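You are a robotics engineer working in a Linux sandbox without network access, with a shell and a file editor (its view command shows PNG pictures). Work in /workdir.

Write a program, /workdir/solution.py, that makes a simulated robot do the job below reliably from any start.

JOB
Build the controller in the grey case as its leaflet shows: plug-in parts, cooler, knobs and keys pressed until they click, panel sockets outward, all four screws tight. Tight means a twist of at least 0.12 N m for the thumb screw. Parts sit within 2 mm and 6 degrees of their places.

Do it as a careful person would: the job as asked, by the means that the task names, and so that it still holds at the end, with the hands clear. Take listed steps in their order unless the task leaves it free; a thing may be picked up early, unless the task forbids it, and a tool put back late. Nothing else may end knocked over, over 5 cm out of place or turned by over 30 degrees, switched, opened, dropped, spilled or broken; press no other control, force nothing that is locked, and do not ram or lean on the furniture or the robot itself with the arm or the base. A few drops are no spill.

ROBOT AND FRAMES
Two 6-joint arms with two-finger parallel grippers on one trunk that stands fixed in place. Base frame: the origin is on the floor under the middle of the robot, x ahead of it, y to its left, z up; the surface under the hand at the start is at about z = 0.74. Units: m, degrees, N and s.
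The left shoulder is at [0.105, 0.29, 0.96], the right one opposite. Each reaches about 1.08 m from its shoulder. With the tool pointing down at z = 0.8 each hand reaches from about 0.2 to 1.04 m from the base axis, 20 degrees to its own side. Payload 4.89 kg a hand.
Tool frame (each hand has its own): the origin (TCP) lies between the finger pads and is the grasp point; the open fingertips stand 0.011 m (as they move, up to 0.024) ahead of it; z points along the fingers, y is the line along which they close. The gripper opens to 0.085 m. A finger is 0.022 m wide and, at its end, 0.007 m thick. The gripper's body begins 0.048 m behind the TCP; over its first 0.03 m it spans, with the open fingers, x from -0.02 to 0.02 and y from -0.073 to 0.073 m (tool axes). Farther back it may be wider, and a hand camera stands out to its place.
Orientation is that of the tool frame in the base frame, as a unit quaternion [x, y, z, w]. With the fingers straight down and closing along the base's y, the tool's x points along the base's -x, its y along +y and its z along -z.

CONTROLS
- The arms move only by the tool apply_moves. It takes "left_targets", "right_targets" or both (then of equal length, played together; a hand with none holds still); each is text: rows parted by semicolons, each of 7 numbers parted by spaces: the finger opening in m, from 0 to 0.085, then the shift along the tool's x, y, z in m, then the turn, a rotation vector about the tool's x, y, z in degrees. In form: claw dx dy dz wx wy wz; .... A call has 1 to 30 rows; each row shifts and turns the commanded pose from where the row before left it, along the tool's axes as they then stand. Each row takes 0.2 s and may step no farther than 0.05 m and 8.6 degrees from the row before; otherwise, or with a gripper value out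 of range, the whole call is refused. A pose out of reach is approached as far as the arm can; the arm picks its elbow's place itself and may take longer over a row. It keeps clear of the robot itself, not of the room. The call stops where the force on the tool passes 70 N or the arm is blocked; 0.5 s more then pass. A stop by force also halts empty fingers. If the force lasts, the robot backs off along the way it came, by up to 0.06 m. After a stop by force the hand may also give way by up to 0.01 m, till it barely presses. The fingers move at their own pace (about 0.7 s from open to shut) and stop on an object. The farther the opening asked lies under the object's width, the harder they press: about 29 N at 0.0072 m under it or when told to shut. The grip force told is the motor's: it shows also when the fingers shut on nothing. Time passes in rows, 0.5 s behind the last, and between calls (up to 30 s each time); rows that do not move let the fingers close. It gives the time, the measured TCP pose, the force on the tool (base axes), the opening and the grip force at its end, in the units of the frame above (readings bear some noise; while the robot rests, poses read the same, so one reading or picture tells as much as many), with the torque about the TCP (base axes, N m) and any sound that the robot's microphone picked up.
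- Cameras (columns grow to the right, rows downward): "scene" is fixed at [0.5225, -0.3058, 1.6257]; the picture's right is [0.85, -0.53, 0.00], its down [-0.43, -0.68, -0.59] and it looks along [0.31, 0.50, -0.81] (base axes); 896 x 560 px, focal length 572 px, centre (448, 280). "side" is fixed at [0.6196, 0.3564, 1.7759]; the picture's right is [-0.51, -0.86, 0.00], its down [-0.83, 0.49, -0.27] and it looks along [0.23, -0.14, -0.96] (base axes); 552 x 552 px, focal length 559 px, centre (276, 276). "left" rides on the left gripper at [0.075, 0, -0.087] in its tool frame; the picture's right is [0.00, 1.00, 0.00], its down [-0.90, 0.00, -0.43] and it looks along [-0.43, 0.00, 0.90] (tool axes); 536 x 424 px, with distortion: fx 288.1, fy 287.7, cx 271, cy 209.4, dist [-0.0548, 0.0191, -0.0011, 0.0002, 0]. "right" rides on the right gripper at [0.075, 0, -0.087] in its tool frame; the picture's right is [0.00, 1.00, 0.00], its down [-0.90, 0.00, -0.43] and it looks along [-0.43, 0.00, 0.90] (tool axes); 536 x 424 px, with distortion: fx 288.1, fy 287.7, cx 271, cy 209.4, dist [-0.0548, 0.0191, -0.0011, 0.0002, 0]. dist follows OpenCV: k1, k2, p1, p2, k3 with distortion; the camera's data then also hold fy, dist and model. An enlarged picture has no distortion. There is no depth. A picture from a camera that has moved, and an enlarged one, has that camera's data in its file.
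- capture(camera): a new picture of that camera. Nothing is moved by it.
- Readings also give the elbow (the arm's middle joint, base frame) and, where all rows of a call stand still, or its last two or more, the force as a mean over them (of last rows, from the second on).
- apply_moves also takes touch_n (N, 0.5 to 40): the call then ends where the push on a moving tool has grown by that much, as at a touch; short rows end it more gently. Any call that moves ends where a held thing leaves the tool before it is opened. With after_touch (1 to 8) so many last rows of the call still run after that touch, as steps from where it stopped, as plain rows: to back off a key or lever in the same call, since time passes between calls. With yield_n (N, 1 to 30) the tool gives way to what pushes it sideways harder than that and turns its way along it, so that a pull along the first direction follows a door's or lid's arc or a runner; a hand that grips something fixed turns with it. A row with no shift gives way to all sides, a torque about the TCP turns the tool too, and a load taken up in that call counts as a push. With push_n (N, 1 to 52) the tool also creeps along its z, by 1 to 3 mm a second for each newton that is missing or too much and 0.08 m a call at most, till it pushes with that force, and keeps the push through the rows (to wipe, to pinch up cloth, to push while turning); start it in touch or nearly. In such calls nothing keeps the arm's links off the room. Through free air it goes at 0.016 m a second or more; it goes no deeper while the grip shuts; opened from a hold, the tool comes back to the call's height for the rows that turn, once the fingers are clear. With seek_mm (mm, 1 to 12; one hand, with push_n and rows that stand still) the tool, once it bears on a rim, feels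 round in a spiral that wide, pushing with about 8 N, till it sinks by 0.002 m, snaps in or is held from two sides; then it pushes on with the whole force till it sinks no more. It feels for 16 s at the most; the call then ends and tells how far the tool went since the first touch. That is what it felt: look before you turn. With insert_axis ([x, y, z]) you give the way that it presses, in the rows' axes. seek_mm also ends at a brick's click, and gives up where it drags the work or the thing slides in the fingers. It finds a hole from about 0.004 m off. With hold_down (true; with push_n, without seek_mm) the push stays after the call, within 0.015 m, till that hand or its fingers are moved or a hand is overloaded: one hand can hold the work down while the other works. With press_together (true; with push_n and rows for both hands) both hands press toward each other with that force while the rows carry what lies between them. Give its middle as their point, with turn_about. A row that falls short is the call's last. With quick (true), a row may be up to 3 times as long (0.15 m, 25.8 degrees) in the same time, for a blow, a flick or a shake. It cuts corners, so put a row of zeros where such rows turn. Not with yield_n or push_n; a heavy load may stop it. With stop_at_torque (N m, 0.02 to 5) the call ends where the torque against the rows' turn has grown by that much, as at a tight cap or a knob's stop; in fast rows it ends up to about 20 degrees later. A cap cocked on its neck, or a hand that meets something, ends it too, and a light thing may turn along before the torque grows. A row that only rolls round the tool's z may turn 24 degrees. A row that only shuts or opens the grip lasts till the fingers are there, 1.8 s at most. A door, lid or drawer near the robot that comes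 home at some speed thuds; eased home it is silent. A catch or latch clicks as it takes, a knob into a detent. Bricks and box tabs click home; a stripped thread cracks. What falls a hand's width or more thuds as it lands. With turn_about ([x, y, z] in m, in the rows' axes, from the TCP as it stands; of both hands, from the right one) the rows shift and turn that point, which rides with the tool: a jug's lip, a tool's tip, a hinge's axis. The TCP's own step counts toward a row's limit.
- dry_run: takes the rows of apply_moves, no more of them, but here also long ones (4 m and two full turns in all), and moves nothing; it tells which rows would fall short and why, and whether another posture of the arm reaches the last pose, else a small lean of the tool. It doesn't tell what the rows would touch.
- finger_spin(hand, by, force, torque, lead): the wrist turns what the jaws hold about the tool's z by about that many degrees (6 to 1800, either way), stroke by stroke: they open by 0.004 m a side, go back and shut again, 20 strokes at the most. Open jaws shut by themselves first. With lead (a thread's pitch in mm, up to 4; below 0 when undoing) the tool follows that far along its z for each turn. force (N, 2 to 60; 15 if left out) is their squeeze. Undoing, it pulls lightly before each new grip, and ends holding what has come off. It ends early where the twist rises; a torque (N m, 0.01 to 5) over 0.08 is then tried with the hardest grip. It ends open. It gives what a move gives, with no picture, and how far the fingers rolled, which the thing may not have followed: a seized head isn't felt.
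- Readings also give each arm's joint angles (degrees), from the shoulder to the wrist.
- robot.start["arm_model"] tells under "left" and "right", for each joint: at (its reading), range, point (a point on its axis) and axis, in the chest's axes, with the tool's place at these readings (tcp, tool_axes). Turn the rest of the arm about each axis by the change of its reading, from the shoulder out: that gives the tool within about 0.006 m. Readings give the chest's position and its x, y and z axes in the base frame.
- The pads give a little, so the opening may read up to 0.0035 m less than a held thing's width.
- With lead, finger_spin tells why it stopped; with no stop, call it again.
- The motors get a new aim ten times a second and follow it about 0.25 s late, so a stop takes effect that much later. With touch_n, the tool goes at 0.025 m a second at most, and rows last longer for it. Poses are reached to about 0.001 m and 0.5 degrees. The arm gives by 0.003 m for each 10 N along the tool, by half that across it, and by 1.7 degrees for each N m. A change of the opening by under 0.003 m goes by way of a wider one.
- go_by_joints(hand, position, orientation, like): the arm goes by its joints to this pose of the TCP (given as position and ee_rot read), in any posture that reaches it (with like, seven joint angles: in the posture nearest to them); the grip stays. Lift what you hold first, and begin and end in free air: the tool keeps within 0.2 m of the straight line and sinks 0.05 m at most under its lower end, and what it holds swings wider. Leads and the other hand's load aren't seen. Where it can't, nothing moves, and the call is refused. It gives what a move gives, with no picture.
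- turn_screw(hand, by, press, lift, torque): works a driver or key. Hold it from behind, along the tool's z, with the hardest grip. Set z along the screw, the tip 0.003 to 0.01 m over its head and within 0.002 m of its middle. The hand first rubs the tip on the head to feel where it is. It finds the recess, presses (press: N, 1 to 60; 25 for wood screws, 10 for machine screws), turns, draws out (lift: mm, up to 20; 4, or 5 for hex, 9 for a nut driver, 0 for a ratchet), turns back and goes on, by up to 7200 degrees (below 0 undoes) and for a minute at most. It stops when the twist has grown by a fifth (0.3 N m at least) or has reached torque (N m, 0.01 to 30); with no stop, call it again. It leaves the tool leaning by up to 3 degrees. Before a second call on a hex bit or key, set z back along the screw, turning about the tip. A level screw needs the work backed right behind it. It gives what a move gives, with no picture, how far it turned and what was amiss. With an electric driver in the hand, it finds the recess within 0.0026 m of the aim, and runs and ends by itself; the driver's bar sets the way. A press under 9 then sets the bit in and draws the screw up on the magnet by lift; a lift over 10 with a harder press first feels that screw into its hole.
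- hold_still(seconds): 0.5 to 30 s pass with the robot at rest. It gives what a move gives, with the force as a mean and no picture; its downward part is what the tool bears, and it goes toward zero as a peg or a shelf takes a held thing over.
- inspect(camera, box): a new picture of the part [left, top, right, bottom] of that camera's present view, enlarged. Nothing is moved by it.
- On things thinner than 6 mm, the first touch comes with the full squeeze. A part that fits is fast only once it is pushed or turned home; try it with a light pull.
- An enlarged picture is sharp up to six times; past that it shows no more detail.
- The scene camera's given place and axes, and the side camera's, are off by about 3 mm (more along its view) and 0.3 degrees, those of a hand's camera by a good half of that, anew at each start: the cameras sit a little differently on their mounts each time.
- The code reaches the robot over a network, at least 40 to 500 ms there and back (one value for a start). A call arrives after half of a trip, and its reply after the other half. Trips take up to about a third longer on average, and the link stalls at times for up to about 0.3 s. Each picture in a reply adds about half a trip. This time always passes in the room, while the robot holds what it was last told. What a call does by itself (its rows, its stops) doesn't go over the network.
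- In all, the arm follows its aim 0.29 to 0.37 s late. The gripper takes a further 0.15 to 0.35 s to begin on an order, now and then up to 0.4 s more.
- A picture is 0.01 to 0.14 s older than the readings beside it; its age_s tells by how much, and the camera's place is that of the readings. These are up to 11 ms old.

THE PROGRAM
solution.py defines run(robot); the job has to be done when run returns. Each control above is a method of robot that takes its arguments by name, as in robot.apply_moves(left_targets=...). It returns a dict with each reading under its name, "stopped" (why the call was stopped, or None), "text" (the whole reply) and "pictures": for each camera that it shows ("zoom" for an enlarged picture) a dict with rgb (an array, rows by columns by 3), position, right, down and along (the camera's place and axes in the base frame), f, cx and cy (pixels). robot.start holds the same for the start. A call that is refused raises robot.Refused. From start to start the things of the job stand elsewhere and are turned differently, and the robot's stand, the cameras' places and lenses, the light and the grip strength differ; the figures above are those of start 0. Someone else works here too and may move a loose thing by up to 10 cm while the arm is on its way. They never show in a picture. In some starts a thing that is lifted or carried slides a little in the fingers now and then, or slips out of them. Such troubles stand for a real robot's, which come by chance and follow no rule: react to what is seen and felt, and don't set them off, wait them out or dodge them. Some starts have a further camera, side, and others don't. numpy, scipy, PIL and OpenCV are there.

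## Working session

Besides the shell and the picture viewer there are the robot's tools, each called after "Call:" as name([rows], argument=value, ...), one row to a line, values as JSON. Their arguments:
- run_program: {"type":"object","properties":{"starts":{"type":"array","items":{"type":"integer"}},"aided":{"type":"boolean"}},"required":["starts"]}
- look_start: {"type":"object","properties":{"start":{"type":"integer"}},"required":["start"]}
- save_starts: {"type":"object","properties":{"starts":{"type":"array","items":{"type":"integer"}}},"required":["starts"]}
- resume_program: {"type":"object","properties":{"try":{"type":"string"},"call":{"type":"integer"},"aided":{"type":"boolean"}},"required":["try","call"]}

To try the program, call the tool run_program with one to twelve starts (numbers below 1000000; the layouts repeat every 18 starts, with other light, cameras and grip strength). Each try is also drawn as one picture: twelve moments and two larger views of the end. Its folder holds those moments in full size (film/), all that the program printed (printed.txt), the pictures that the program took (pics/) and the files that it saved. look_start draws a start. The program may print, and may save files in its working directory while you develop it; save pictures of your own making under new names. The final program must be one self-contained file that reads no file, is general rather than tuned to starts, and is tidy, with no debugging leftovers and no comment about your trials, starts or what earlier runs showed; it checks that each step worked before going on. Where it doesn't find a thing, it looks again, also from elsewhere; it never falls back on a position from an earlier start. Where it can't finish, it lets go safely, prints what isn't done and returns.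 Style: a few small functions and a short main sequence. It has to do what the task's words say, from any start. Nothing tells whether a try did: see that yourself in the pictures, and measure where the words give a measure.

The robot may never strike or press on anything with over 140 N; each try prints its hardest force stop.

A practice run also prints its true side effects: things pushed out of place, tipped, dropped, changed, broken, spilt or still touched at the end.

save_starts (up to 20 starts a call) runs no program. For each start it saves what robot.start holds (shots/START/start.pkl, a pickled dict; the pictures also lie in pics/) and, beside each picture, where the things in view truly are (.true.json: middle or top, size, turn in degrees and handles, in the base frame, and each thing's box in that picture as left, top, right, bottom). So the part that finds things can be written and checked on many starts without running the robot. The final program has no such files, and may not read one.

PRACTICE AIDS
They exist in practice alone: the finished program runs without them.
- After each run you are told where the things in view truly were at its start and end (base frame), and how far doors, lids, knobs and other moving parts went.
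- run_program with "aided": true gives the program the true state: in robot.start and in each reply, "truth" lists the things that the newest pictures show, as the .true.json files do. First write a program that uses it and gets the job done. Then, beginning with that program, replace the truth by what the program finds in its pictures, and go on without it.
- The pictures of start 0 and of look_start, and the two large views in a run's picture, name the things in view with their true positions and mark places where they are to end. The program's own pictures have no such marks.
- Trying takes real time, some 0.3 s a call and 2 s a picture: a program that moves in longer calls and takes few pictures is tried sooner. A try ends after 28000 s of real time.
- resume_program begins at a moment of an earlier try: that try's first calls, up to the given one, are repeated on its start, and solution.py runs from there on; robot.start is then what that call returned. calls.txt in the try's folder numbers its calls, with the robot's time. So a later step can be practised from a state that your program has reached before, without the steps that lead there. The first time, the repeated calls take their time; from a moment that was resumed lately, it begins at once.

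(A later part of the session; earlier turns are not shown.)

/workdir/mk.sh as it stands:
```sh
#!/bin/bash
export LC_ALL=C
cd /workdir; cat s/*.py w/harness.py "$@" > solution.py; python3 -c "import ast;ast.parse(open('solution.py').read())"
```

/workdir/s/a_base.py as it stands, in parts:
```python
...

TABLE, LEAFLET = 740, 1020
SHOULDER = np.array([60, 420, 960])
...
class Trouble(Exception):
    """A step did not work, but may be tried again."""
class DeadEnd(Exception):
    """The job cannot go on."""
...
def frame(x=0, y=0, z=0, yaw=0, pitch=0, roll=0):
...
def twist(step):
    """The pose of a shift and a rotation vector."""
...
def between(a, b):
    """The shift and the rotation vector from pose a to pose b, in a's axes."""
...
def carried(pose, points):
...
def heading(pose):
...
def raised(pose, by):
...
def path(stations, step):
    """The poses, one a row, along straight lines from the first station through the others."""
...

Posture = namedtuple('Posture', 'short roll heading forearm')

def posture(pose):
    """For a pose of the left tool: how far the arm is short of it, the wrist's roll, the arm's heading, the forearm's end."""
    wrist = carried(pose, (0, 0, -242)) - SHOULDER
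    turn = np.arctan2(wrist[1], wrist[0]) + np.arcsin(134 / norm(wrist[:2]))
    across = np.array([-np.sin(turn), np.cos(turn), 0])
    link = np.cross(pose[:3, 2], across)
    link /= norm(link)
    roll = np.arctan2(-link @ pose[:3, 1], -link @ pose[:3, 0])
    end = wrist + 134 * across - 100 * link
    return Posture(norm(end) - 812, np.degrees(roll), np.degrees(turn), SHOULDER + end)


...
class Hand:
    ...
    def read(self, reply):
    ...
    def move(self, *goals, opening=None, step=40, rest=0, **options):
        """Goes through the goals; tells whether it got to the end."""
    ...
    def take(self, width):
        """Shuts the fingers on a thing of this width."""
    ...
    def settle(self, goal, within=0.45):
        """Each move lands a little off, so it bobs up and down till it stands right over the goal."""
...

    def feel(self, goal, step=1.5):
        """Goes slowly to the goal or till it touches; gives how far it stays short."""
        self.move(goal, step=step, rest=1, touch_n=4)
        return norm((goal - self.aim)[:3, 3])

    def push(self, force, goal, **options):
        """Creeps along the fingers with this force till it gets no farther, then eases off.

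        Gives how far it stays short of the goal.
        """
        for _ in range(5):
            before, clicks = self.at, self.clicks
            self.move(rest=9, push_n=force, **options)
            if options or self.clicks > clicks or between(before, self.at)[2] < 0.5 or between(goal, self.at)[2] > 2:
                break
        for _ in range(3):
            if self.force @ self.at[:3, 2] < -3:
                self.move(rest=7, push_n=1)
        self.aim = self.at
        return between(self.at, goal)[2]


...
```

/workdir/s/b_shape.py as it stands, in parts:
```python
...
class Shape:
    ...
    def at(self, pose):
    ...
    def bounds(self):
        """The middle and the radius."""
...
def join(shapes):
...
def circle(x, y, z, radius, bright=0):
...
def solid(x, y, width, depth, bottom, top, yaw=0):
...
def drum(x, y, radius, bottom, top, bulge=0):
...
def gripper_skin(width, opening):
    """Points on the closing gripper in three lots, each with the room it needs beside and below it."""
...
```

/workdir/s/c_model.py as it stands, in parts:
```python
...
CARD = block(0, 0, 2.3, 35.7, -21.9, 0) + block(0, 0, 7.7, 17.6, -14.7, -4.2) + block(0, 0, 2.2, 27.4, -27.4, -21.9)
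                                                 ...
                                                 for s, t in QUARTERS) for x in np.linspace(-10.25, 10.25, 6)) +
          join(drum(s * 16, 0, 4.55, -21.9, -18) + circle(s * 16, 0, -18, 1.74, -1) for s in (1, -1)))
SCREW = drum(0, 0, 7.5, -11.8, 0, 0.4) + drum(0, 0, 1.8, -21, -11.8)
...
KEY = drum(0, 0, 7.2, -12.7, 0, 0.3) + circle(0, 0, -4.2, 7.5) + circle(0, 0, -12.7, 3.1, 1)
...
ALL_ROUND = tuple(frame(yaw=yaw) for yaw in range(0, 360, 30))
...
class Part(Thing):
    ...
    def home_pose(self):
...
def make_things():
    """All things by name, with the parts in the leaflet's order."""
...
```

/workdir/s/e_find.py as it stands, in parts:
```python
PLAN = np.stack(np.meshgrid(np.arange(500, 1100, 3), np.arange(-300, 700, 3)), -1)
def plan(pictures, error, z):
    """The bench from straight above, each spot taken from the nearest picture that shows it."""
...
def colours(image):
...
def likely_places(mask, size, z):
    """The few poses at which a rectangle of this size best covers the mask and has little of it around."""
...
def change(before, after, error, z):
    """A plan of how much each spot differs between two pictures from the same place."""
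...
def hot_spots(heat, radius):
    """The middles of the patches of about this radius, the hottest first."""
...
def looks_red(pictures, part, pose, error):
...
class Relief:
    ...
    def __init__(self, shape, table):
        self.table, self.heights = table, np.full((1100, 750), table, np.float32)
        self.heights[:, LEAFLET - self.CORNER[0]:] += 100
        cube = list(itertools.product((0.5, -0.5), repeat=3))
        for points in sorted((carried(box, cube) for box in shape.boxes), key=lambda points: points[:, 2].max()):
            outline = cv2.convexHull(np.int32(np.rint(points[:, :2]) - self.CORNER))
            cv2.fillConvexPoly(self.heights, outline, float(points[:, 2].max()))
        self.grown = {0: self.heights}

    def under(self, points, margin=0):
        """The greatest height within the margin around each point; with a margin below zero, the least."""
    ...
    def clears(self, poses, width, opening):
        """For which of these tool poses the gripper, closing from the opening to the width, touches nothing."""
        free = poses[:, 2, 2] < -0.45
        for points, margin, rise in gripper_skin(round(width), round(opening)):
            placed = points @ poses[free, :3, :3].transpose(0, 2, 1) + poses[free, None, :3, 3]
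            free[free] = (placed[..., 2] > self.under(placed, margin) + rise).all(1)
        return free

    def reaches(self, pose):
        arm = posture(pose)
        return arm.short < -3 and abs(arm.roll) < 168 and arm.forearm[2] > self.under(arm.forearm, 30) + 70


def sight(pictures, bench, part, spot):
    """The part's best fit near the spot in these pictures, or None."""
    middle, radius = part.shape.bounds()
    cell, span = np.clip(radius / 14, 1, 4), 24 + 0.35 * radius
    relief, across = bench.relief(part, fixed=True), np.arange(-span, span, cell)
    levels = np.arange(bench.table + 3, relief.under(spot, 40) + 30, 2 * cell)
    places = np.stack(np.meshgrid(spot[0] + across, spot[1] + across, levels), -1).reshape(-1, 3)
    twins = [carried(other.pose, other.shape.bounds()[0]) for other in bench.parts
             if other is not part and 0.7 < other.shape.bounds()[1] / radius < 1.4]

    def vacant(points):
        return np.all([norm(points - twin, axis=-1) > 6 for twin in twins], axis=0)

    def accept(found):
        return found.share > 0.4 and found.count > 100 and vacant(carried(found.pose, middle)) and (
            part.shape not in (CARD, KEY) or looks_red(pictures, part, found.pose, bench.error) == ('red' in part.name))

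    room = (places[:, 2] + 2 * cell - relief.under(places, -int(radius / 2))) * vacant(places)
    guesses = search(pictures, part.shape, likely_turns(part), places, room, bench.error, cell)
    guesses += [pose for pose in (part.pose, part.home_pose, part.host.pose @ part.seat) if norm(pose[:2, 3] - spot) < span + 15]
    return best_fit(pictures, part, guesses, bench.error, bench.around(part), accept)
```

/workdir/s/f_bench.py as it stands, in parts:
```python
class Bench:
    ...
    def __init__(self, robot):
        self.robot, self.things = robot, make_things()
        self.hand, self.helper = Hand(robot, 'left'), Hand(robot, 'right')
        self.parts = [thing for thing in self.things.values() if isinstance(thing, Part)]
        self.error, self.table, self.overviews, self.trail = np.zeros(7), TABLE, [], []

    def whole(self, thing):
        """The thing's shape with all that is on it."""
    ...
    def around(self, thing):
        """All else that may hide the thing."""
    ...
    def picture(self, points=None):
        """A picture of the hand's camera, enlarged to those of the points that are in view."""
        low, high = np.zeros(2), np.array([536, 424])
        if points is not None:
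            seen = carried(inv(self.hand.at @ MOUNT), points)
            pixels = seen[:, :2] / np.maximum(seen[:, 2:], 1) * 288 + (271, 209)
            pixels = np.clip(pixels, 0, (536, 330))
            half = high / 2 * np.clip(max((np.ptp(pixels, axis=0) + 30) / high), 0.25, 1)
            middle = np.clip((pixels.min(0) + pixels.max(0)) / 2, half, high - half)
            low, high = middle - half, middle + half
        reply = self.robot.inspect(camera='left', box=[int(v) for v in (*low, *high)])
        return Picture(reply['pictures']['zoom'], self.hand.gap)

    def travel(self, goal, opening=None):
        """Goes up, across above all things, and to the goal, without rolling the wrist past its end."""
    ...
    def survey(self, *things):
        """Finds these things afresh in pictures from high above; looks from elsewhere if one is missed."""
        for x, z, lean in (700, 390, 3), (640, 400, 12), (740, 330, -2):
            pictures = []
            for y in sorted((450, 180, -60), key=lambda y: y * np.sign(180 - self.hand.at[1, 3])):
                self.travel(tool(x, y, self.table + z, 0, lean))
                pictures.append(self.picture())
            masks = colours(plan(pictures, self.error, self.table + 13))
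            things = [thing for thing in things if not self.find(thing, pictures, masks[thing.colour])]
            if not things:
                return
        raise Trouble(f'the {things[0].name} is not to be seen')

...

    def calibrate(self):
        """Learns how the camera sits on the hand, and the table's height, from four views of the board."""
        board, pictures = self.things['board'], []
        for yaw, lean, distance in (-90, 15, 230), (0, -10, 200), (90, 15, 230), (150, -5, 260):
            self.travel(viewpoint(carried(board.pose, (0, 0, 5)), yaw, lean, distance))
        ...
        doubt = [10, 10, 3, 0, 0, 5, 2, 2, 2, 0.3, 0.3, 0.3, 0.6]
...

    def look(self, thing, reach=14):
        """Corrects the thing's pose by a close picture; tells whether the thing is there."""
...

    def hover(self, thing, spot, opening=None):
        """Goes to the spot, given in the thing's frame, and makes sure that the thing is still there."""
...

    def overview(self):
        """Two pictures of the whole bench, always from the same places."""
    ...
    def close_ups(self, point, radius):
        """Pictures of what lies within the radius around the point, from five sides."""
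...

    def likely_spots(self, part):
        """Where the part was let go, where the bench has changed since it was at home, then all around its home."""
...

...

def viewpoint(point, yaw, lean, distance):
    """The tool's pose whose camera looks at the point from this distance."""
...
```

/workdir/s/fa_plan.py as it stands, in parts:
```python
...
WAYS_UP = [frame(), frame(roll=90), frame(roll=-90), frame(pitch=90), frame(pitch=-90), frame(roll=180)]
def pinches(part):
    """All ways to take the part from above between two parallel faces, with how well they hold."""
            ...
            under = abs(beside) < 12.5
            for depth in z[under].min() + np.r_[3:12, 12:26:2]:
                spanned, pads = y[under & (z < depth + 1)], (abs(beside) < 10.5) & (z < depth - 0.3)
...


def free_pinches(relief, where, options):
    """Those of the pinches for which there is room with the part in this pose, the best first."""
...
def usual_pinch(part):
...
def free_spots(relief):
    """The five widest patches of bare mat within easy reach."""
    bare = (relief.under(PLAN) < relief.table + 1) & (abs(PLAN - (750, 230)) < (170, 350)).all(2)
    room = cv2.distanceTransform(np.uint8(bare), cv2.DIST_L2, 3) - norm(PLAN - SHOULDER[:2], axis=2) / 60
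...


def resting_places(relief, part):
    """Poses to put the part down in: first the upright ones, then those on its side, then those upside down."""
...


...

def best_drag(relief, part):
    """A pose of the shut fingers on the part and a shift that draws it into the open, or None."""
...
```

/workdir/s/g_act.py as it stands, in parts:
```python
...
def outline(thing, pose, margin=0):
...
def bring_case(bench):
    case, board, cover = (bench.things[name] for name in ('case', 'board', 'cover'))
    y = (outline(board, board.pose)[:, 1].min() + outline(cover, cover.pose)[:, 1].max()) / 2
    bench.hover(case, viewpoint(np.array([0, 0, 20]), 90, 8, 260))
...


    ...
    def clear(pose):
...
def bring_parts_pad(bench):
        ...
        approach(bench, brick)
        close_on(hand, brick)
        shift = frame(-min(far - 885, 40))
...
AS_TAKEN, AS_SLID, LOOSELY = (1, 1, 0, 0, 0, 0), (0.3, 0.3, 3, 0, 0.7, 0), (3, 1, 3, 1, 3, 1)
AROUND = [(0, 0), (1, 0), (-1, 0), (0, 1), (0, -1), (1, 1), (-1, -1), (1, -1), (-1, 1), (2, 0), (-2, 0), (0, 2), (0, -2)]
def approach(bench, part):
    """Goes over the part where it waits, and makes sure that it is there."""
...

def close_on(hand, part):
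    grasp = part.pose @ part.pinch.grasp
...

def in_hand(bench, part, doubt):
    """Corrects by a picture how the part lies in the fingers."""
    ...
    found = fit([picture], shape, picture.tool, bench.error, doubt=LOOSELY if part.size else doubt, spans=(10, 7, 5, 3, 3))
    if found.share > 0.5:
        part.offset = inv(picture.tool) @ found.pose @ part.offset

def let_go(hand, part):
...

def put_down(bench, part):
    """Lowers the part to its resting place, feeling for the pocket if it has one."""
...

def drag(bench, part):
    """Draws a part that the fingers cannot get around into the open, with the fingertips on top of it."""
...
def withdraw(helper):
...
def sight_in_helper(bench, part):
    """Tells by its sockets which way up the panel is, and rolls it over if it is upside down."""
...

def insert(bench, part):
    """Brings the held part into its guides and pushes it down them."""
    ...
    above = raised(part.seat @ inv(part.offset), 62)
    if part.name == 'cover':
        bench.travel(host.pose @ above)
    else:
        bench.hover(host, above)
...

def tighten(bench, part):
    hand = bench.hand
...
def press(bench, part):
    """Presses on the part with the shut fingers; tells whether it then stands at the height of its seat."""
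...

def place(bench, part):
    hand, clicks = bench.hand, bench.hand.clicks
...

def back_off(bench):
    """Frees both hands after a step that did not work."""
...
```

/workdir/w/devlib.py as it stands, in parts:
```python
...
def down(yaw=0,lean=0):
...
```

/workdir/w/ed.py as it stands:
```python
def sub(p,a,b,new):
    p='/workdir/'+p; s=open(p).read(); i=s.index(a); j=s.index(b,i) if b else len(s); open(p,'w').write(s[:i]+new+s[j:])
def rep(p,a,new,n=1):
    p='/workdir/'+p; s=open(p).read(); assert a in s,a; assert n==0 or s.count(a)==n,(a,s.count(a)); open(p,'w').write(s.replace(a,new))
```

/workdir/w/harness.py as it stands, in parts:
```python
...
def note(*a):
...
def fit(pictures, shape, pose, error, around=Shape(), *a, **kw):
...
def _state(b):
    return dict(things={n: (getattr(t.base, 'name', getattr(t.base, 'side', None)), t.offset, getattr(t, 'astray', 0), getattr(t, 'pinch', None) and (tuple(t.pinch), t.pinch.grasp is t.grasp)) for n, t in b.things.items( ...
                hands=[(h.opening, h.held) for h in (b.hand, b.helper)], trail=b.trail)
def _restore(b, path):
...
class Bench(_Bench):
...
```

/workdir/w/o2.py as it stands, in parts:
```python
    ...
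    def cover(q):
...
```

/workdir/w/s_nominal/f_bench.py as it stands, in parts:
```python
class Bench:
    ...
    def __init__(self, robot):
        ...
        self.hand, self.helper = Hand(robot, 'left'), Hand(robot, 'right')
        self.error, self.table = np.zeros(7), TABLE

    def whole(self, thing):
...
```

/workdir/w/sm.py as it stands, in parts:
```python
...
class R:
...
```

View /workdir/w/a.png

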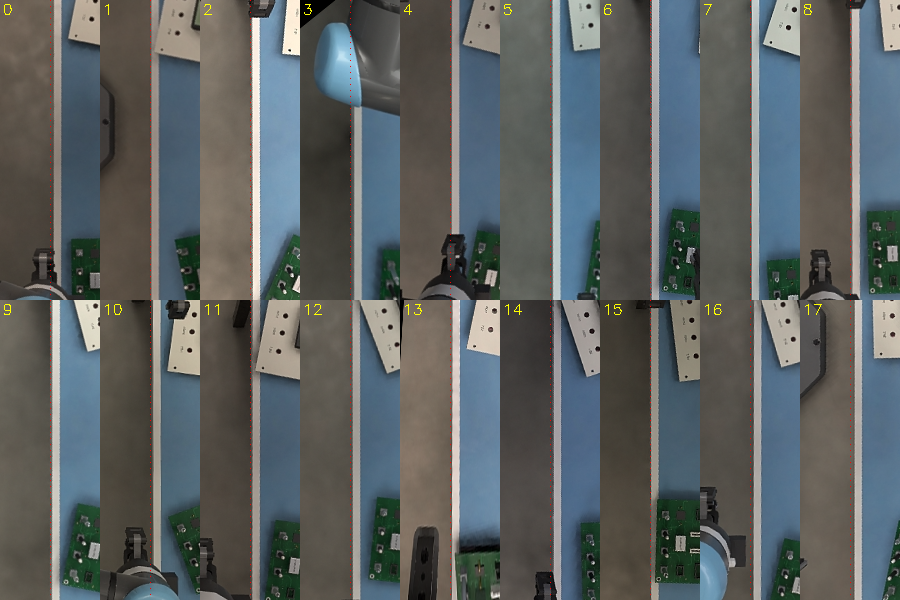

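```bash
cd /workdir && cp -r s w/s_025 && python3 - <<'E'
import sys; sys.path.insert(0,'w')
from ed import *
# base
rep('s/a_base.py',"TABLE, LEAFLET = 740, 1020","TABLE, TABLE_EDGE, LEAFLET = 740, 578, 1020")
rep('s/a_base.py',"Posture = namedtuple('Posture', 'short roll heading forearm')","Posture = namedtuple('Posture', 'short roll heading forearm bend')")
rep('s/a_base.py','''    """For a pose of the left tool: how far the arm is short of it, the wrist's roll, the arm's heading, the forearm's end."""''',
'''    """For a pose of the left tool: how far the arm is short of it, the wrist's roll, the arm's heading,
    the forearm's end, and the sine of the wrist's bend."""''')
rep('s/a_base.py','''    link = np.cross(pose[:3, 2], across)
    link /= norm(link)
''','''    bend = norm(np.cross(pose[:3, 2], across))
    link = np.cross(pose[:3, 2], across) / bend
''')
rep('s/a_base.py',"np.degrees(turn), SHOULDER + end)","np.degrees(turn), SHOULDER + end, bend)")
sub('s/a_base.py',"    def feel(self","    def push(",'''    def feel(self, goal, step=1.5, force=4):
        """Goes slowly to the goal or till it touches; gives how far it stays short."""
        self.move(goal, step=step, rest=1, touch_n=force)
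        return norm((goal - self.aim)[:3, 3])

''')
# model
rep('s/c_model.py',"join(drum(s * 16, 0, 4.55, -21.9, -18) + circle(s * 16, 0, -18, 1.74, -1) for s in (1, -1)))",
 "join(drum(s * 16, 0, 4.55, -21.9, -18) + circle(s * 16, 0, -18, 1.74, -1) + solid(s * 16, 0, 3, 3, -29.4, -22)\n               for s in (1, -1)))")
# find
rep('s/e_find.py',"        self.heights[:, LEAFLET - self.CORNER[0]:] += 100\n","        self.heights[:, :TABLE_EDGE - self.CORNER[0]] = 0\n        self.heights[:, LEAFLET - self.CORNER[0]:] += 100\n")
rep('s/e_find.py',"free = poses[:, 2, 2] < -0.45","free = poses[:, 2, 2] < 0.02")
rep('s/e_find.py',"return arm.short < -3 and abs(arm.roll) < 168 and arm.forearm[2] > self.under(arm.forearm, 30) + 70",
 "return arm.short < -3 and abs(arm.roll) < 168 and arm.bend > 0.45 and arm.forearm[2] > self.under(arm.forearm, 60) + 70")
sub('s/e_find.py',"    def vacant(points):","    room = (places",'''    skin = part.shape.skin(radius / 6)

    def vacant(points):
        return np.all([norm(points - twin, axis=-1) > 11 for twin in twins], axis=0)

    def accept(found):
        points = carried(found.pose, skin)
        sunk = np.mean(points[:, 2] < relief.under(points, -1) - 2.5)
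        possible = sunk < 0.4 and vacant(carried(found.pose, middle)) and not (part.size and found.pose[2, 2] < 0.5)
        return possible and found.share > 0.4 and found.count > 100 and (
            part.shape not in (CARD, KEY) or looks_red(pictures, part, found.pose, bench.error) == ('red' in part.name))

''')
rep('s/e_find.py',"relief.under(spot, 40) + 30, 2 * cell)","max(relief.under(spot, 40), bench.table) + 30, 2 * cell)")
# bench
rep('s/f_bench.py',"/ high), 0.25, 1)","/ high), 0.45, 1)")
rep('s/f_bench.py',"self.error, self.table, self.overviews, self.trail = np.zeros(7), TABLE, [], []","self.error, self.table = np.zeros(7), TABLE\n        self.overviews, self.trail, self.misses = [], [], []")
sub('s/f_bench.py',"            masks = colours(plan","    def calibrate",'''            things = self.find(things, pictures)
            if not things:
                return
        raise Trouble(f'the {things[0].name} is not to be seen')

    def find(self, things, pictures):
        """Finds things that stand alone, where they were or else by their colour; gives those that are missed."""
        masks, missed = colours(plan(pictures, self.error, self.table + 13)), []
        for thing in things:
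            places = likely_places(masks[thing.colour], thing.size, self.table + thing.level)
            for guess in itertools.chain([] if thing.offset is None else [thing.offset], places):
                found = fit(pictures, self.whole(thing), guess, self.error, self.around(thing), reach=12)
                if found.share > (0.8 if guess is thing.offset else 0.6):
                    thing.offset = found.pose
                    break
            else:
                missed.append(thing)
        return missed

''')
sub('s/f_bench.py',"    def look(self","    def hover",'''    def sees(self, thing):
        """The thing's pose by a close picture, or None if it is not near the expected one."""
        picture = self.picture(thing.shape.at(thing.pose).edges[:, :3])
        found = fit([picture], thing.shape, thing.pose, self.error, self.around(thing), reach=14)
        return found.pose if found.share > 0.52 else None

    def look(self, thing):
        """Corrects the thing's pose, or the case's if it is built in; tells whether the thing is there."""
        pose = self.sees(thing)
        if pose is not None:
            moved = thing.root if thing.base is getattr(thing, 'host', None) else thing
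            moved.offset = moved.offset @ inv(moved.pose) @ pose @ inv(thing.pose) @ moved.pose
        return pose is not None

''')
sub('s/f_bench.py',"    def likely_spots","def viewpoint",'''    def likely_spots(self, part, now):
        """Where the part was let go, where the bench has changed since it was at home, then all around its home."""
        yield carried(part.pose, part.shape.bounds()[0])[:2]
        home, radius = part.home_pose[:2, 3], part.shape.bounds()[1]
        levels, distance = self.relief(part, fixed=True).under(PLAN).clip(self.table).ravel() + 8, norm(PLAN - home, axis=2)
        for before in self.overviews[::-1]:
            heat = np.maximum(*[change(before[y], now[y], self.error, levels) for y in now])
            if heat[distance < radius].mean() > 0.5 or before is self.overviews[0]:
                break
        yield from itertools.islice(hot_spots(heat * np.exp(-distance / 600), radius), 7)
        ring = np.reshape(np.meshgrid(*[np.arange(-2, 3) * (40 + 0.5 * radius)] * 2), (2, -1)).T
        yield from (home + step for step in sorted(ring, key=norm) if norm(step) < 115)

    def locate(self, part):
        """Looks over the bench, then closely at one spot after the other till it has the part's pose."""
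        part.base, part.offset, now = None, part.pose, self.overview()
        self.find([thing for thing in self.things.values() if thing.size and thing not in self.parts], list(now.values()))
        radius, relief, fits = part.shape.bounds()[1], self.relief(part, fixed=True), []
        for i, spot in enumerate(self.likely_spots(part, now)):
            level = np.clip(relief.under(spot), self.table, self.table + 52)
            pictures = self.close_ups(np.r_[spot, level + 10], 28 + 1.1 * radius)
            fits += filter(None, [sight(pictures, self, part, spot)])
            best = max(fits, key=lambda found: found.share, default=None)
            if best and best.share > max(0.62 - 0.025 * i, 0.48):
                part.offset = best.pose
                return
        raise DeadEnd(f'the {part.name} is nowhere to be seen')


''')
# plan
sub('s/fa_plan.py',"def resting_places","def best_drag",'''def resting_places(relief, part, seats):
    """Poses to put the part down in: the upright ones, those on its side, and those upside down."""
    skin, middle = part.shape.skin(20), part.shape.bounds()[0]
    ranks, spots = ([], [], []), list(free_spots(relief))
    for way in WAYS_UP:
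        rank = 1 - round(max((way @ turn)[2, 2] for turn in part.alike))
        lying = frame(*-carried(way, middle)[:2], relief.table - carried(way, skin)[:, 2].min()) @ way
        rests = [frame(*spot) @ turn @ lying for spot in spots for turn in ALL_ROUND]
        if rank or part.stands:
            ranks[rank].extend(rest for rest in rests if norm(between(rest, part.pose)) > 50)
    pockets = [raised(seat, 3.5) for seat in seats] + [part.home_pose]
    ranks[0].extend(pocket @ turn for pocket in pockets for turn in part.alike)
    return [np.reshape(rests, (-1, 4, 4)) for rests in ranks]


def with_rest(relief, rests, options):
    """The first of the pinches with the first rest at which the fingers lie level and the arm has room, or None."""
    for pinch in options:
        level = rests[abs((rests @ pinch.grasp)[:, 2, 1]) < 0.2]
        for rest in level[relief.clears(level @ pinch.grasp, pinch.width, pinch.width + 8)]:
            if relief.reaches(rest @ pinch.grasp) and abs(posture(rest @ pinch.grasp).roll) < 140:
                return pinch._replace(rest=rest)
    return None


def best_pinch(bench, part):
    """The usual pinch if there is room for it, else one that brings the part upright or at least into the open."""
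    relief, usual = bench.relief(part), usual_pinch(part)
    if part.alike is ALL_ROUND and abs(part.pose[2, 2]) < 0.95:
        part.offset = part.offset @ frame(yaw=np.degrees(np.arctan2(part.pose[2, 1], part.pose[2, 0])))

    def untried(options):
        return [pinch for pinch in free_pinches(relief, part.pose, options) if
                all(norm(between(miss, part.pose @ pinch.grasp) * [1, 1, 1, 0.3, 0.3, 0.3]) > 3 for miss in bench.misses)]

    for pinch in untried([usual._replace(grasp=turn @ part.grasp, worth=-abs(posture(part.pose @ turn @ part.grasp).roll))
                          for turn in part.alike if (part.pose @ turn)[2, 2] > 0.75]):
        part.offset = part.offset @ pinch.grasp @ inv(part.grasp)
        return usual
    options = [] if part.size else untried(pinches(part))
    if 'panel' in part.name:
        return next((pinch for pinch in options if abs(pinch.grasp[0, 2]) < 0.65), None)
    seats = [twin.host.pose @ twin.seat for twin in bench.parts if twin.shape is part.shape and twin.base is not twin.host]
    upright, aside, overturned = resting_places(relief, part, seats)
    cramped = relief.under(carried(part.pose, part.shape.bounds()[0]), 40) > bench.table + 1
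    firm = [pinch for pinch in options if pinch.worth > 48]
    plans = (upright, firm), (aside, firm if cramped else []), (upright, options), (aside, options), (overturned, options)
    return next(filter(None, (with_rest(relief, *plan) for plan in plans)), None)


''')
rep('s/fa_plan.py',"bare = (relief.under(PLAN) < relief.table + 1) &","bare = (abs(relief.under(PLAN) - relief.table) < 1) &")
rep('s/fa_plan.py',"np.r_[3:12, 12:26:2]","np.r_[3:18, 18:26:2]")
# act
rep('s/g_act.py',"y = (outline(board, board.pose)[:, 1].min() + outline(cover, cover.pose)[:, 1].max()) / 2","y = (outline(board, board.home_pose)[:, 1].min() + outline(cover, cover.home_pose)[:, 1].max()) / 2")
sub('s/g_act.py',"def close_on","def in_hand",'''def close_on(bench, part):
    """Goes around the part and takes it; a part that lies is taken as low as the ground allows."""
    hand, grasp, lower = bench.hand, part.pose @ part.pinch.grasp, 1.5 * (part.pose[2, 2] < 0.5)
    bench.misses.append(grasp)
    hand.move(grasp @ frame(z=-25))
    hand.settle(raised(grasp @ frame(z=-24), -lower), 0.7)
    if hand.feel(raised(grasp, -lower), 3 if part.astray else 25) > 2 + 2 * lower:
        raise Trouble(f'the fingers met something by the {part.name}')
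    hand.take(part.pinch.width)
    bench.misses.clear()


def fetch(bench, part):
    """Takes the part by the pinch chosen for it and lifts it."""
    hand = bench.hand
    if part.astray:
        bench.travel(raised(part.pose @ part.pinch.grasp @ frame(z=-25), 30), part.pinch.opening)
    close_on(bench, part)
    miss = between(part.pose @ part.pinch.grasp, hand.at) * [1, 0, 1, 0, 1, 0]
    note('grasp', between(part.pose @ part.pinch.grasp, hand.at), hand.gap)
    part.base, part.offset = hand, inv(part.pinch.grasp @ twist(miss))
    if bench.helper.held:
        withdraw(bench.helper)
    in_hand(bench, part, AS_TAKEN)
    hand.move(raised(hand.aim, 15), step=5)


''')
rep('s/g_act.py',"        close_on(hand, brick)","        close_on(bench, brick)")
rep('s/g_act.py',"    if found.share > 0.5:\n        part.offset = inv(picture.tool)","    if found.share > 0.4:\n        part.offset = inv(picture.tool)")
sub('s/g_act.py',"def put_down","def drag",'''def feel_in(hand, poses, above, below, **options):
    """Feels down from above each of these poses in turn; tells whether it got in at one."""
    for pose in poses:
        hand.settle(raised(pose, above), 0.35)
        short = hand.feel(raised(pose, -below), **options)
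        note('down', round(short, 1), (hand.at - poses[0])[:3, 3])
        if short < 2.8:
            return True
    return False


def put_down(bench, part):
    """Lowers the part to its resting place, feeling for the pocket if it has one."""
    hand, rest = bench.hand, part.pinch.rest
    bench.travel(raised(rest @ inv(part.offset), 55))
    in_hand(bench, part, (1.5, 0.3, 1.5, 0.5, 3, 0.5))
    goal, lead = rest @ inv(part.offset), min(part.lead, 15) + 2
    hand.move(raised(goal, lead + 2), step=15)
    shifts = 0.9 * carried(frame(yaw=heading(rest)), [(*step, 0) for step in AROUND + AROUND[:1]])
    feel_in(hand, [frame(*shift) @ goal for shift in shifts], lead, 1)
    let_go(hand, part)
    hand.move(raised(hand.aim, 45), step=15)


''')
sub('s/g_act.py',"def insert(","def tighten",'''def enter_grooves(hand, part, goal):
    """A panel pivots in the fingers if one end misses its groove, so it is felt in, shifting one end or the other."""
    poses = [goal @ frame(0, (a + b) / 2, 0, (a - b) * 0.3) for a, b in AROUND * 2]
    if not feel_in(hand, [raised(pose, part.lead) for pose in poses], 4, 8, step=1, force=1.8):
        raise Trouble(f'the {part.name} does not find its grooves')


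def insert(bench, part):
    """Brings the held part into its guides and pushes it down them."""
    hand, host, clicks = bench.hand, part.host, bench.hand.clicks
    above = raised(part.seat @ inv(part.offset), 62)
    if part.name == 'cover':
        bench.travel(host.pose @ above)
    else:
        bench.hover(host, above)
    in_hand(bench, part, AS_SLID)
    goal = host.pose @ part.seat @ inv(part.offset)
    aside = frame(*host.pose[:3, 0] * (-3 if part.name == 'fan' else 0))
    hand.move(aside @ raised(goal, 62), aside @ raised(goal, part.lead + 4), step=15)
    if 'panel' in part.name:
        enter_grooves(hand, part, goal)
    else:
        hand.settle(raised(goal, part.lead + 3))
    note('over', between(goal, hand.at))
    slack = 7 if 'screw' in part.name else 5
    short = hand.push(10, goal)
    note('light', between(goal, hand.at), hand.clicks - clicks)
    if short > slack and 'panel' not in part.name:
        short = hand.push(12, goal, seek_mm=3)
        note('seek', between(goal, hand.at), hand.clicks - clicks)
    if hand.clicks == clicks and not -5 < short < slack + 1:
        raise Trouble(f'the {part.name} does not go into its place')
    for force in 15, 20:
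        if part.latches and hand.clicks == clicks:
            hand.push(force, goal)
            note('hard', force, between(goal, hand.at), hand.clicks - clicks)


''')
sub('s/g_act.py',"def place(","def back_off",'''def in_grooves(bench, part):
    """Tells from above whether both ends of the panel are in their grooves."""
    bench.hover(part.host, viewpoint(part.seat[:3, 3] * (1, 0.6, 1), -90 * np.sign(part.seat[1, 3]) * 0 + 0, 15, 260))
    part.offset = part.host.pose @ part.seat
    pose = bench.sees(part)
    note('grooves', None if pose is None else between(part.offset, pose))
    return pose is not None and abs(carried(inv(part.offset) @ pose, [(-90, 0, 0), (90, 0, 0)])[:, 1]).max() < 2.5


def place(bench, part):
    hand, clicks = bench.hand, bench.hand.clicks
    insert(bench, part)
    if 'screw' in part.name:
        tighten(bench, part)
    let_go(hand, part)
    seated = (part.latches and hand.clicks > clicks) or press(bench, part)
    hand.move(raised(hand.aim, 50), rest=1)
    if not seated or 'panel' in part.name and not in_grooves(bench, part):
        raise (DeadEnd if 'screw' in part.name else Trouble)(f'the {part.name} does not sit right')
    part.base, part.offset = part.host, part.seat


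def pick_up(bench, part):
    """Gets the part into the left hand, wherever it is; a part that lies wedged is only drawn out."""
    over_host = viewpoint(part.seat[:3, 3] / 2, 90, 0, 240)
    if part.base is bench.helper:
        sight_in_helper(bench, part)
    elif part.astray:
        bench.locate(part)
        bench.travel(part.host.pose @ over_host)
        bench.look(part.host)
        part.pinch = best_pinch(bench, part)
        note('plan', part.pose[:3, 3], round(part.pose[2, 2], 2), part.pinch and (round(part.pinch.width), round(part.pinch.worth), (part.pose @ part.pinch.grasp)[2, 2].round(2), None if part.pinch.rest is None else (part.pinch.rest[:3, 3].round(), part.pinch.rest[2, 2].round(), (part.pinch.rest @ part.pinch.grasp)[2, 2].round(2))))
        if part.pinch is None:
            return drag(bench, part)
    else:
        if part.name == 'cover':
            bench.hover(part.host, over_host)
        approach(bench, part)
    fetch(bench, part)


''')
rep('s/g_act.py',"-90 * np.sign(part.seat[1, 3]) * 0 + 0, 15, 260))","90, 0, 260))")
rep('s/g_act.py','''                if part.name == 'cover':
                    bench.hover(part.host, viewpoint(np.array([0, 0, 40]), 90, 0, 230))
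''','')
rep('w/harness.py',"error=b.error, table=b.table,","error=b.error, table=b.table, misses=b.misses,")
E
./mk.sh w/t12.py
cat > /tmp/a.py <<'E'
exec(open('/workdir/w/sm.py').read())
def world(upto,d='/workdir/w/keep/025/39'):
    b=Bench(R()); _restore(b,sorted(glob.glob(d+'/state*.pkl'))[2]); T=b.things
    T['case'].offset=frame(680,190,b.table,-90); T['parts pad'].offset=frame(-30)@T['parts pad'].offset
    for p in b.parts:
        if p.name==upto: break
        p.base,p.offset=p.host,p.seat
        if p.name=='cooler': T['panel pad'].offset=frame(875,160,b.table+13,-90)
    return b,T[upto]
if __name__=='__main__':
  for name in list(make_things()):
    if not isinstance(make_things()[name],Part): continue
    out=[]
    for where in 'seat','home':
        b,part=world(name); part.offset=raised(part.host.pose@part.seat,3.5*(part.latches or 'screw' in name)) if where=='seat' else part.home_pose; part.base=None
        t=time.time(); p=best_pinch(b,part); out.append((where,p is not None and p.grasp is part.grasp,round(time.time()-t)))
    print(name,out)
E
cp /tmp/a.py w/wd.py; python3 /tmp/a.py
```

```text
board [('seat', True, 1), ('home', True, 1)]
battery [('seat', True, 1), ('home', False, 32)]
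power brick [('seat', True, 1), ('home', True, 1)]
relay [('seat', True, 1), ('home', True, 1)]
red card [('seat', True, 1), ('home', True, 1)]
blue card [('seat', True, 1), ('home', True, 1)]
fan [('seat', True, 1), ('home', True, 1)]
cooler [('seat', True, 1), ('home', True, 1)]
black panel [('seat', True, 1), ('home', True, 1)]
blue panel [('seat', True, 1), ('home', True, 1)]
cover [('seat', True, 1), ('home', True, 1)]
screw 1 [('seat', True, 1), ('home', True, 1)]
screw 2 [('seat', True, 1), ('home', True, 1)]
screw 3 [('seat', True, 1), ('home', True, 1)]
screw 4 [('seat', True, 1), ('home', True, 1)]
left knob [('seat', True, 1), ('home', True, 1)]
right knob [('seat', True, 1), ('home', True, 1)]
red key [('seat', True, 1), ('home', True, 1)]
green key [('seat', True, 1), ('home', True, 1)]
```

```bash
cd /workdir && python3 - <<'E'
import sys; sys.path.insert(0,'w')
from ed import *
sub('s/fa_plan.py',"    for pinch in untried([usual","    options = []",'''    for pinch in untried([usual._replace(grasp=turn @ part.grasp, opening=part.width + room,
                                         worth=100 * room - abs(posture(part.pose @ turn @ part.grasp).roll))
                          for turn in part.alike for room in (7, 4) if (part.pose @ turn)[2, 2] > 0.75]):
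        part.offset = part.offset @ pinch.grasp @ inv(part.grasp)
        return pinch._replace(grasp=part.grasp)
''')
E
./mk.sh w/t12.py
cat > /tmp/b.py <<'E'
__name__='x'; exec(open('/workdir/w/wd.py').read())
rng=np.random.default_rng(int(sys.argv[1]))
def lay(b,part,way,xy,yaw):
    rel=b.relief(part); skin=part.shape.skin(3); P=frame(*xy,0,yaw)@way@frame(*-part.shape.bounds()[0]); pts=carried(P,skin)
    part.base,part.offset=None,raised(P,(rel.under(pts)-pts[:,2]).max())
for name,w in eval(sys.argv[2]):
    for xy in (830,305),(700,330),(880,400):
        b,part=world(name); lay(b,part,WAYS_UP[w],xy,rng.uniform(0,360))
        t=time.time(); p=best_pinch(b,part)
        if p is None: print(name,w,xy,None); continue
        g=part.pose@p.grasp; r=p.rest@p.grasp; A=posture(r)
        print(name,w,xy,f'z{part.pose[2,3]-b.table:.0f} w{p.width:.0f} worth {p.worth:.0f} lean {np.degrees(np.arccos(-g[2,2])):.0f} -> rest',p.rest[:3,3].round(),f'up {p.rest[2,2]:.0f} lean {np.degrees(np.arccos(-r[2,2])):.0f} head {np.degrees(np.arctan2(r[1,2],r[0,2])):.0f} roll {A.roll:.0f} fore',A.forearm.round(),f'{time.time()-t:.0f}s',flush=True)
E
(python3 /tmp/b.py 1 "[('red card',3),('blue card',4),('screw 1',1),('screw 4',1),('red key',1)]" > /tmp/o0 2>&1 &) ; timeout 570 python3 /tmp/b.py 2 "[('left knob',1),('green key',5),('fan',3),('cooler',1),('relay',3),('power brick',5)]" > /tmp/o1 2>&1; sleep 5; cat /tmp/o0 /tmp/o1
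```

```text
red card 3 (830, 305) z4 w36 worth 62 lean 0 -> rest [843. 300. 744.] up 0 lean 0 head 60 roll -120 fore [ 736.  422. 1007.] 12s
red card 3 (700, 330) z4 w27 worth 62 lean 5 -> rest [850. 288. 744.] up 0 lean 5 head -90 roll -92 fore [ 732.  442. 1007.] 9s
red card 3 (880, 400) z17 w36 worth 62 lean 0 -> rest [850. 288. 744.] up 0 lean 0 head 0 roll -0 fore [ 736.  422. 1007.] 11s
blue card 4 (830, 305) z4 w36 worth 42 lean 25 -> rest [887. 528. 775.] up 1 lean 65 head -67 roll 66 fore [640. 810. 914.] 12s
blue card 4 (700, 330) z4 w36 worth 56 lean 5 -> rest [822. 288. 744.] up 0 lean 5 head 180 roll -0 fore [ 764.  422. 1014.] 27s
blue card 4 (880, 400) z17 w36 worth 62 lean 0 -> rest [822. 288. 744.] up 0 lean 0 head 0 roll -0 fore [ 736.  422. 1007.] 34s
screw 1 1 (830, 305) z7 w15 worth 63 lean 0 -> rest [620.  98. 807.] up 1 lean 90 head 90 roll -0 fore [700. -59. 903.] 31s
screw 1 1 (700, 330) z7 w15 worth 63 lean 5 -> rest [740. 282. 807.] up 1 lean 85 head -120 roll 5 fore [823. 635. 928.] 25s
screw 1 1 (880, 400) z20 w15 worth 63 lean 0 -> rest [620.  98. 807.] up 1 lean 90 head 90 roll -0 fore [700. -59. 903.] 27s
screw 4 1 (830, 305) z7 w15 worth 63 lean 0 -> rest [620. 282. 807.] up 1 lean 90 head -30 roll -0 fore [339. 538. 703.] 35s
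screw 4 1 (700, 330) z7 w21 worth 65 lean 0 -> rest [630. 351. 747.] up 0 lean 0 head 135 roll 83 fore [ 526.  475. 1007.] 13s
screw 4 1 (880, 400) z20 w15 worth 63 lean 0 -> rest [620. 282. 807.] up 1 lean 90 head -30 roll -0 fore [339. 538. 703.] 25s
red key 1 (830, 305) z7 w14 worth 64 lean 10 -> rest [644. 173. 809.] up 1 lean 80 head 0 roll 3 fore [410. 306. 755.] 53s
red key 1 (700, 330) z7 w13 worth 65 lean 0 -> rest [635. 351. 747.] up 0 lean 0 head 135 roll 83 fore [ 526.  475. 1008.] 31s
red key 1 (880, 400) z20 w14 worth 64 lean 10 -> rest [644. 173. 809.] up 1 lean 80 head 0 roll 3 fore [410. 306. 755.] 39s
left knob 1 (830, 305) z10 w19 worth 64 lean 15 -> rest [644. 244. 814.] up 1 lean 75 head 30 roll 19 fore [441. 257. 782.] 37s
left knob 1 (700, 330) z10 w17 worth 65 lean 5 -> rest [632. 351. 750.] up 0 lean 5 head 90 roll 86 fore [ 531.  455. 1007.] 81s
left knob 1 (880, 400) z23 w19 worth 64 lean 15 -> rest [644. 244. 814.] up 1 lean 75 head 30 roll 19 fore [441. 257. 782.] 68s
green key 5 (830, 305) z0 w14 worth 61 lean 15 -> rest [647. 351. 747.] up 0 lean 75 head 0 roll -3 fore [334. 477. 724.] 86s
green key 5 (700, 330) z0 w14 worth 61 lean 15 -> rest [647. 351. 747.] up 0 lean 75 head -0 roll -3 fore [334. 477. 724.] 76s
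green key 5 (880, 400) z13 w14 worth 61 lean 15 -> rest [647. 351. 747.] up 0 lean 75 head 0 roll -3 fore [334. 477. 724.] 77s
fan 3 (830, 305) z5 w40 worth 63 lean 15 -> rest [631. 334. 760.] up 0 lean 75 head -30 roll -25 fore [310. 569. 741.] 21s
fan 3 (700, 330) z5 w40 worth 63 lean 15 -> rest [631. 334. 760.] up 0 lean 75 head -30 roll -25 fore [310. 569. 741.] 11s
fan 3 (880, 400) z18 w40 worth 63 lean 15 -> rest [651. 368. 760.] up 0 lean 75 head -30 roll -25 fore [310. 569. 741.] 27s
cooler 1 (830, 305) z11 w22 worth 61 lean 0 -> rest [641. 351. 769.] up 1 lean 90 head -0 roll 0 fore [356. 482. 666.] 42s
cooler 1 (700, 330) z11 w22 worth 61 lean 0 -> rest [641. 351. 769.] up 1 lean 90 head -0 roll 0 fore [356. 482. 666.] 21s
```

```bash
cd /workdir && cat > /tmp/c.py <<'E'
__name__='x'; exec(open('/workdir/w/wd.py').read())
from collections import Counter
for name in 'red card','blue card':
    b,part=world(name); part.base,part.offset=None,frame(830,300,b.table+3.85,20)@WAYS_UP[3]
    rel=b.relief(part); al=list(pinches(part)); op=free_pinches(rel,part.pose,al); print(len(al),len(op))
    print(sorted(Counter((round(np.degrees(np.arccos(-p.grasp[2,2]))),round(p.width)) for p in op if p.grasp[2,2]<-.3).items()))
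    seat=raised(part.host.pose@part.seat,3.5); C=Counter()
    for p in op:
        if p.grasp[2,2]>-.3 or abs(p.grasp[2,1])>.2: continue
        for t in part.alike:
            r=seat@t@p.grasp; why=[]
            for k,(points,margin,rise) in enumerate(gripper_skin(round(p.width),round(p.width+8))):
                q=carried(r,points); d=q[:,2]-rel.under(q,margin)-rise
                if d.min()<0: why.append((k,tuple((carried(inv(part.host.pose),q[d.argmin()])/10).round().astype(int).tolist())))
            C[(round(np.degrees(np.arccos(-p.grasp[2,2]))),tuple(why),bool(rel.reaches(r)))]+=1
    for k,v in sorted(C.items()):
        if k[0]<63: print(k,v)
E
python3 /tmp/c.py | cut -c1-400 | head -70
```

```text
37292 3200
[((55, 36), 36), ((60, 36), 76), ((65, 36), 88), ((70, 36), 96)]
(55, ((0, (0, 0, 0)), (1, (0, 0, 0)), (2, (-10, 1, 0))), True) 2
(55, ((0, (0, 0, 0)), (1, (0, 0, 1)), (2, (-10, 1, 0))), True) 2
(55, ((0, (0, 1, 0)), (1, (0, 0, 0)), (2, (-5, -3, 2))), True) 2
(55, ((0, (0, 1, 0)), (1, (0, 0, 1)), (2, (-5, -3, 3))), True) 2
(55, ((0, (1, 0, 0)), (1, (0, 0, 0)), (2, (-10, 1, 0))), True) 8
(55, ((0, (1, 0, 0)), (1, (0, 0, 1)), (2, (-10, 1, 0))), True) 6
(55, ((0, (1, 1, 0)), (1, (0, 0, 0)), (2, (-5, -3, 3))), True) 2
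(55, ((0, (1, 1, 0)), (1, (0, 0, 0)), (2, (-4, -3, 2))), True) 4
(55, ((0, (1, 1, 0)), (1, (0, 0, 0)), (2, (-4, -3, 3))), True) 2
(55, ((0, (1, 1, 0)), (1, (0, 0, 1)), (2, (-4, -3, 3))), True) 6
(55, ((0, (2, 0, 1)), (2, (6, -2, 2))), True) 2
(55, ((0, (2, 0, 1)), (2, (15, 6, -3))), True) 2
(55, ((0, (3, 1, 0)), (2, (16, 6, -3))), True) 6
(55, ((0, (3, 5, 0)), (2, (6, -2, 2))), True) 6
(55, ((2, (6, -2, 2)),), True) 2
(55, ((2, (6, -2, 3)),), True) 8
(55, ((2, (16, 6, -3)),), True) 10
(60, ((0, (1, 0, 0)), (1, (0, 0, 0)), (2, (-11, 1, -3))), True) 6
(60, ((0, (1, 0, 0)), (1, (0, 0, 0)), (2, (-11, 1, -2))), True) 6
(60, ((0, (1, 0, 0)), (1, (0, 0, 1)), (2, (-11, 1, -2))), True) 6
(60, ((0, (1, 0, 1)), (1, (0, 0, 1)), (2, (-11, 1, -2))), True) 4
(60, ((0, (1, 0, 1)), (1, (0, 0, 1)), (2, (-11, 1, -1))), True) 10
(60, ((0, (1, 0, 1)), (2, (-11, 1, -1))), True) 4
(60, ((0, (1, 1, 0)), (1, (0, 0, 0)), (2, (-5, -3, 2))), True) 4
(60, ((0, (1, 1, 0)), (1, (0, 0, 0)), (2, (-4, -3, 2))), True) 8
(60, ((0, (1, 1, 0)), (1, (0, 0, 1)), (2, (-5, -3, 2))), True) 2
(60, ((0, (1, 1, 0)), (1, (0, 0, 1)), (2, (-4, -3, 2))), True) 4
(60, ((0, (1, 1, 1)), (1, (0, 0, 1)), (2, (-5, -3, 3))), True) 6
(60, ((0, (1, 1, 1)), (1, (0, 0, 1)), (2, (-4, -3, 2))), True) 2
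(60, ((0, (1, 1, 1)), (1, (0, 0, 1)), (2, (-4, -3, 3))), True) 6
(60, ((0, (1, 1, 1)), (2, (-4, -3, 3))), True) 4
(60, ((0, (2, 0, 0)), (2, (6, -2, 2))), True) 2
(60, ((0, (2, 0, 1)), (1, (3, 0, 0)), (2, (6, -2, 2))), True) 2
(60, ((0, (2, 0, 1)), (1, (3, 1, 0)), (2, (15, 6, -5))), True) 2
(60, ((0, (2, 0, 1)), (2, (6, -2, 2))), True) 2
(60, ((0, (2, 0, 1)), (2, (15, 6, -4))), True) 2
(60, ((0, (2, 1, 0)), (1, (3, 1, 0)), (2, (15, 6, -5))), True) 2
(60, ((0, (2, 1, 0)), (2, (15, 6, -4))), True) 2
(60, ((0, (2, 5, 0)), (1, (3, 0, 0)), (2, (6, -2, 2))), True) 2
(60, ((0, (3, 0, 0)), (2, (6, -2, 2))), True) 2
(60, ((0, (3, 1, 0)), (2, (15, 6, -5))), True) 2
(60, ((2, (-11, 1, -1)),), True) 2
(60, ((2, (-4, -3, 4)),), True) 2
(60, ((2, (6, -2, 2)),), True) 8
(60, ((2, (6, -2, 3)),), True) 16
(60, ((2, (6, -2, 4)),), True) 4
(60, ((2, (15, 6, -4)),), True) 16
(60, ((2, (15, 6, -3)),), True) 12
37292 3200
[((55, 36), 36), ((60, 36), 76), ((65, 36), 88), ((70, 36), 96)]
(55, ((0, (-3, 1, 0)), (1, (-5, 0, 1)), (2, (-6, -2, 2))), True) 4
(55, ((0, (-3, 1, 0)), (1, (-4, 0, 1)), (2, (-6, -2, 2))), True) 2
(55, ((0, (-3, 5, 0)), (1, (-5, 0, 1)), (2, (-16, 1, -3))), True) 4
(55, ((0, (-3, 5, 0)), (1, (-4, 0, 1)), (2, (-16, 1, -3))), True) 2
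(55, ((0, (-2, 0, 1)), (1, (-5, 0, 1)), (2, (-15, 1, -3))), True) 2
(55, ((0, (-2, 0, 1)), (1, (-5, 0, 1)), (2, (-6, -2, 2))), True) 2
(55, ((0, (-1, 0, 0)), (1, (1, 5, 1)), (2, (4, -4, 2))), True) 4
(55, ((0, (-1, 0, 0)), (1, (1, 5, 1)), (2, (5, -4, 3))), True) 2
(55, ((0, (-1, 0, 0)), (1, (1, 5, 2)), (2, (4, -4, 3))), True) 6
(55, ((0, (-1, 0, 0)), (1, (2, 5, 2)), (2, (4, -4, 3))), True) 2
(55, ((0, (-1, 1, 0)), (1, (1, 1, 1)), (2, (10, 6, 0))), True) 6
(55, ((0, (-1, 1, 0)), (1, (1, 1, 2)), (2, (10, 6, 0))), True) 6
(55, ((0, (-1, 1, 0)), (1, (2, 1, 2)), (2, (10, 6, 0))), True) 2
(55, ((0, (0, 0, 0)), (1, (2, 5, 1)), (2, (5, -4, 2))), True) 2
(55, ((0, (0, 0, 0)), (1, (2, 5, 2)), (2, (5, -4, 3))), True) 2
(55, ((0, (0, 1, 0)), (1, (2, 1, 1)), (2, (10, 6, 0))), True) 2
(55, ((0, (0, 1, 0)), (1, (2, 1, 2)), (2, (10, 6, 0))), True) 2
(55, ((1, (-5, 0, 2)), (2, (-16, 1, -3))), True) 8
```

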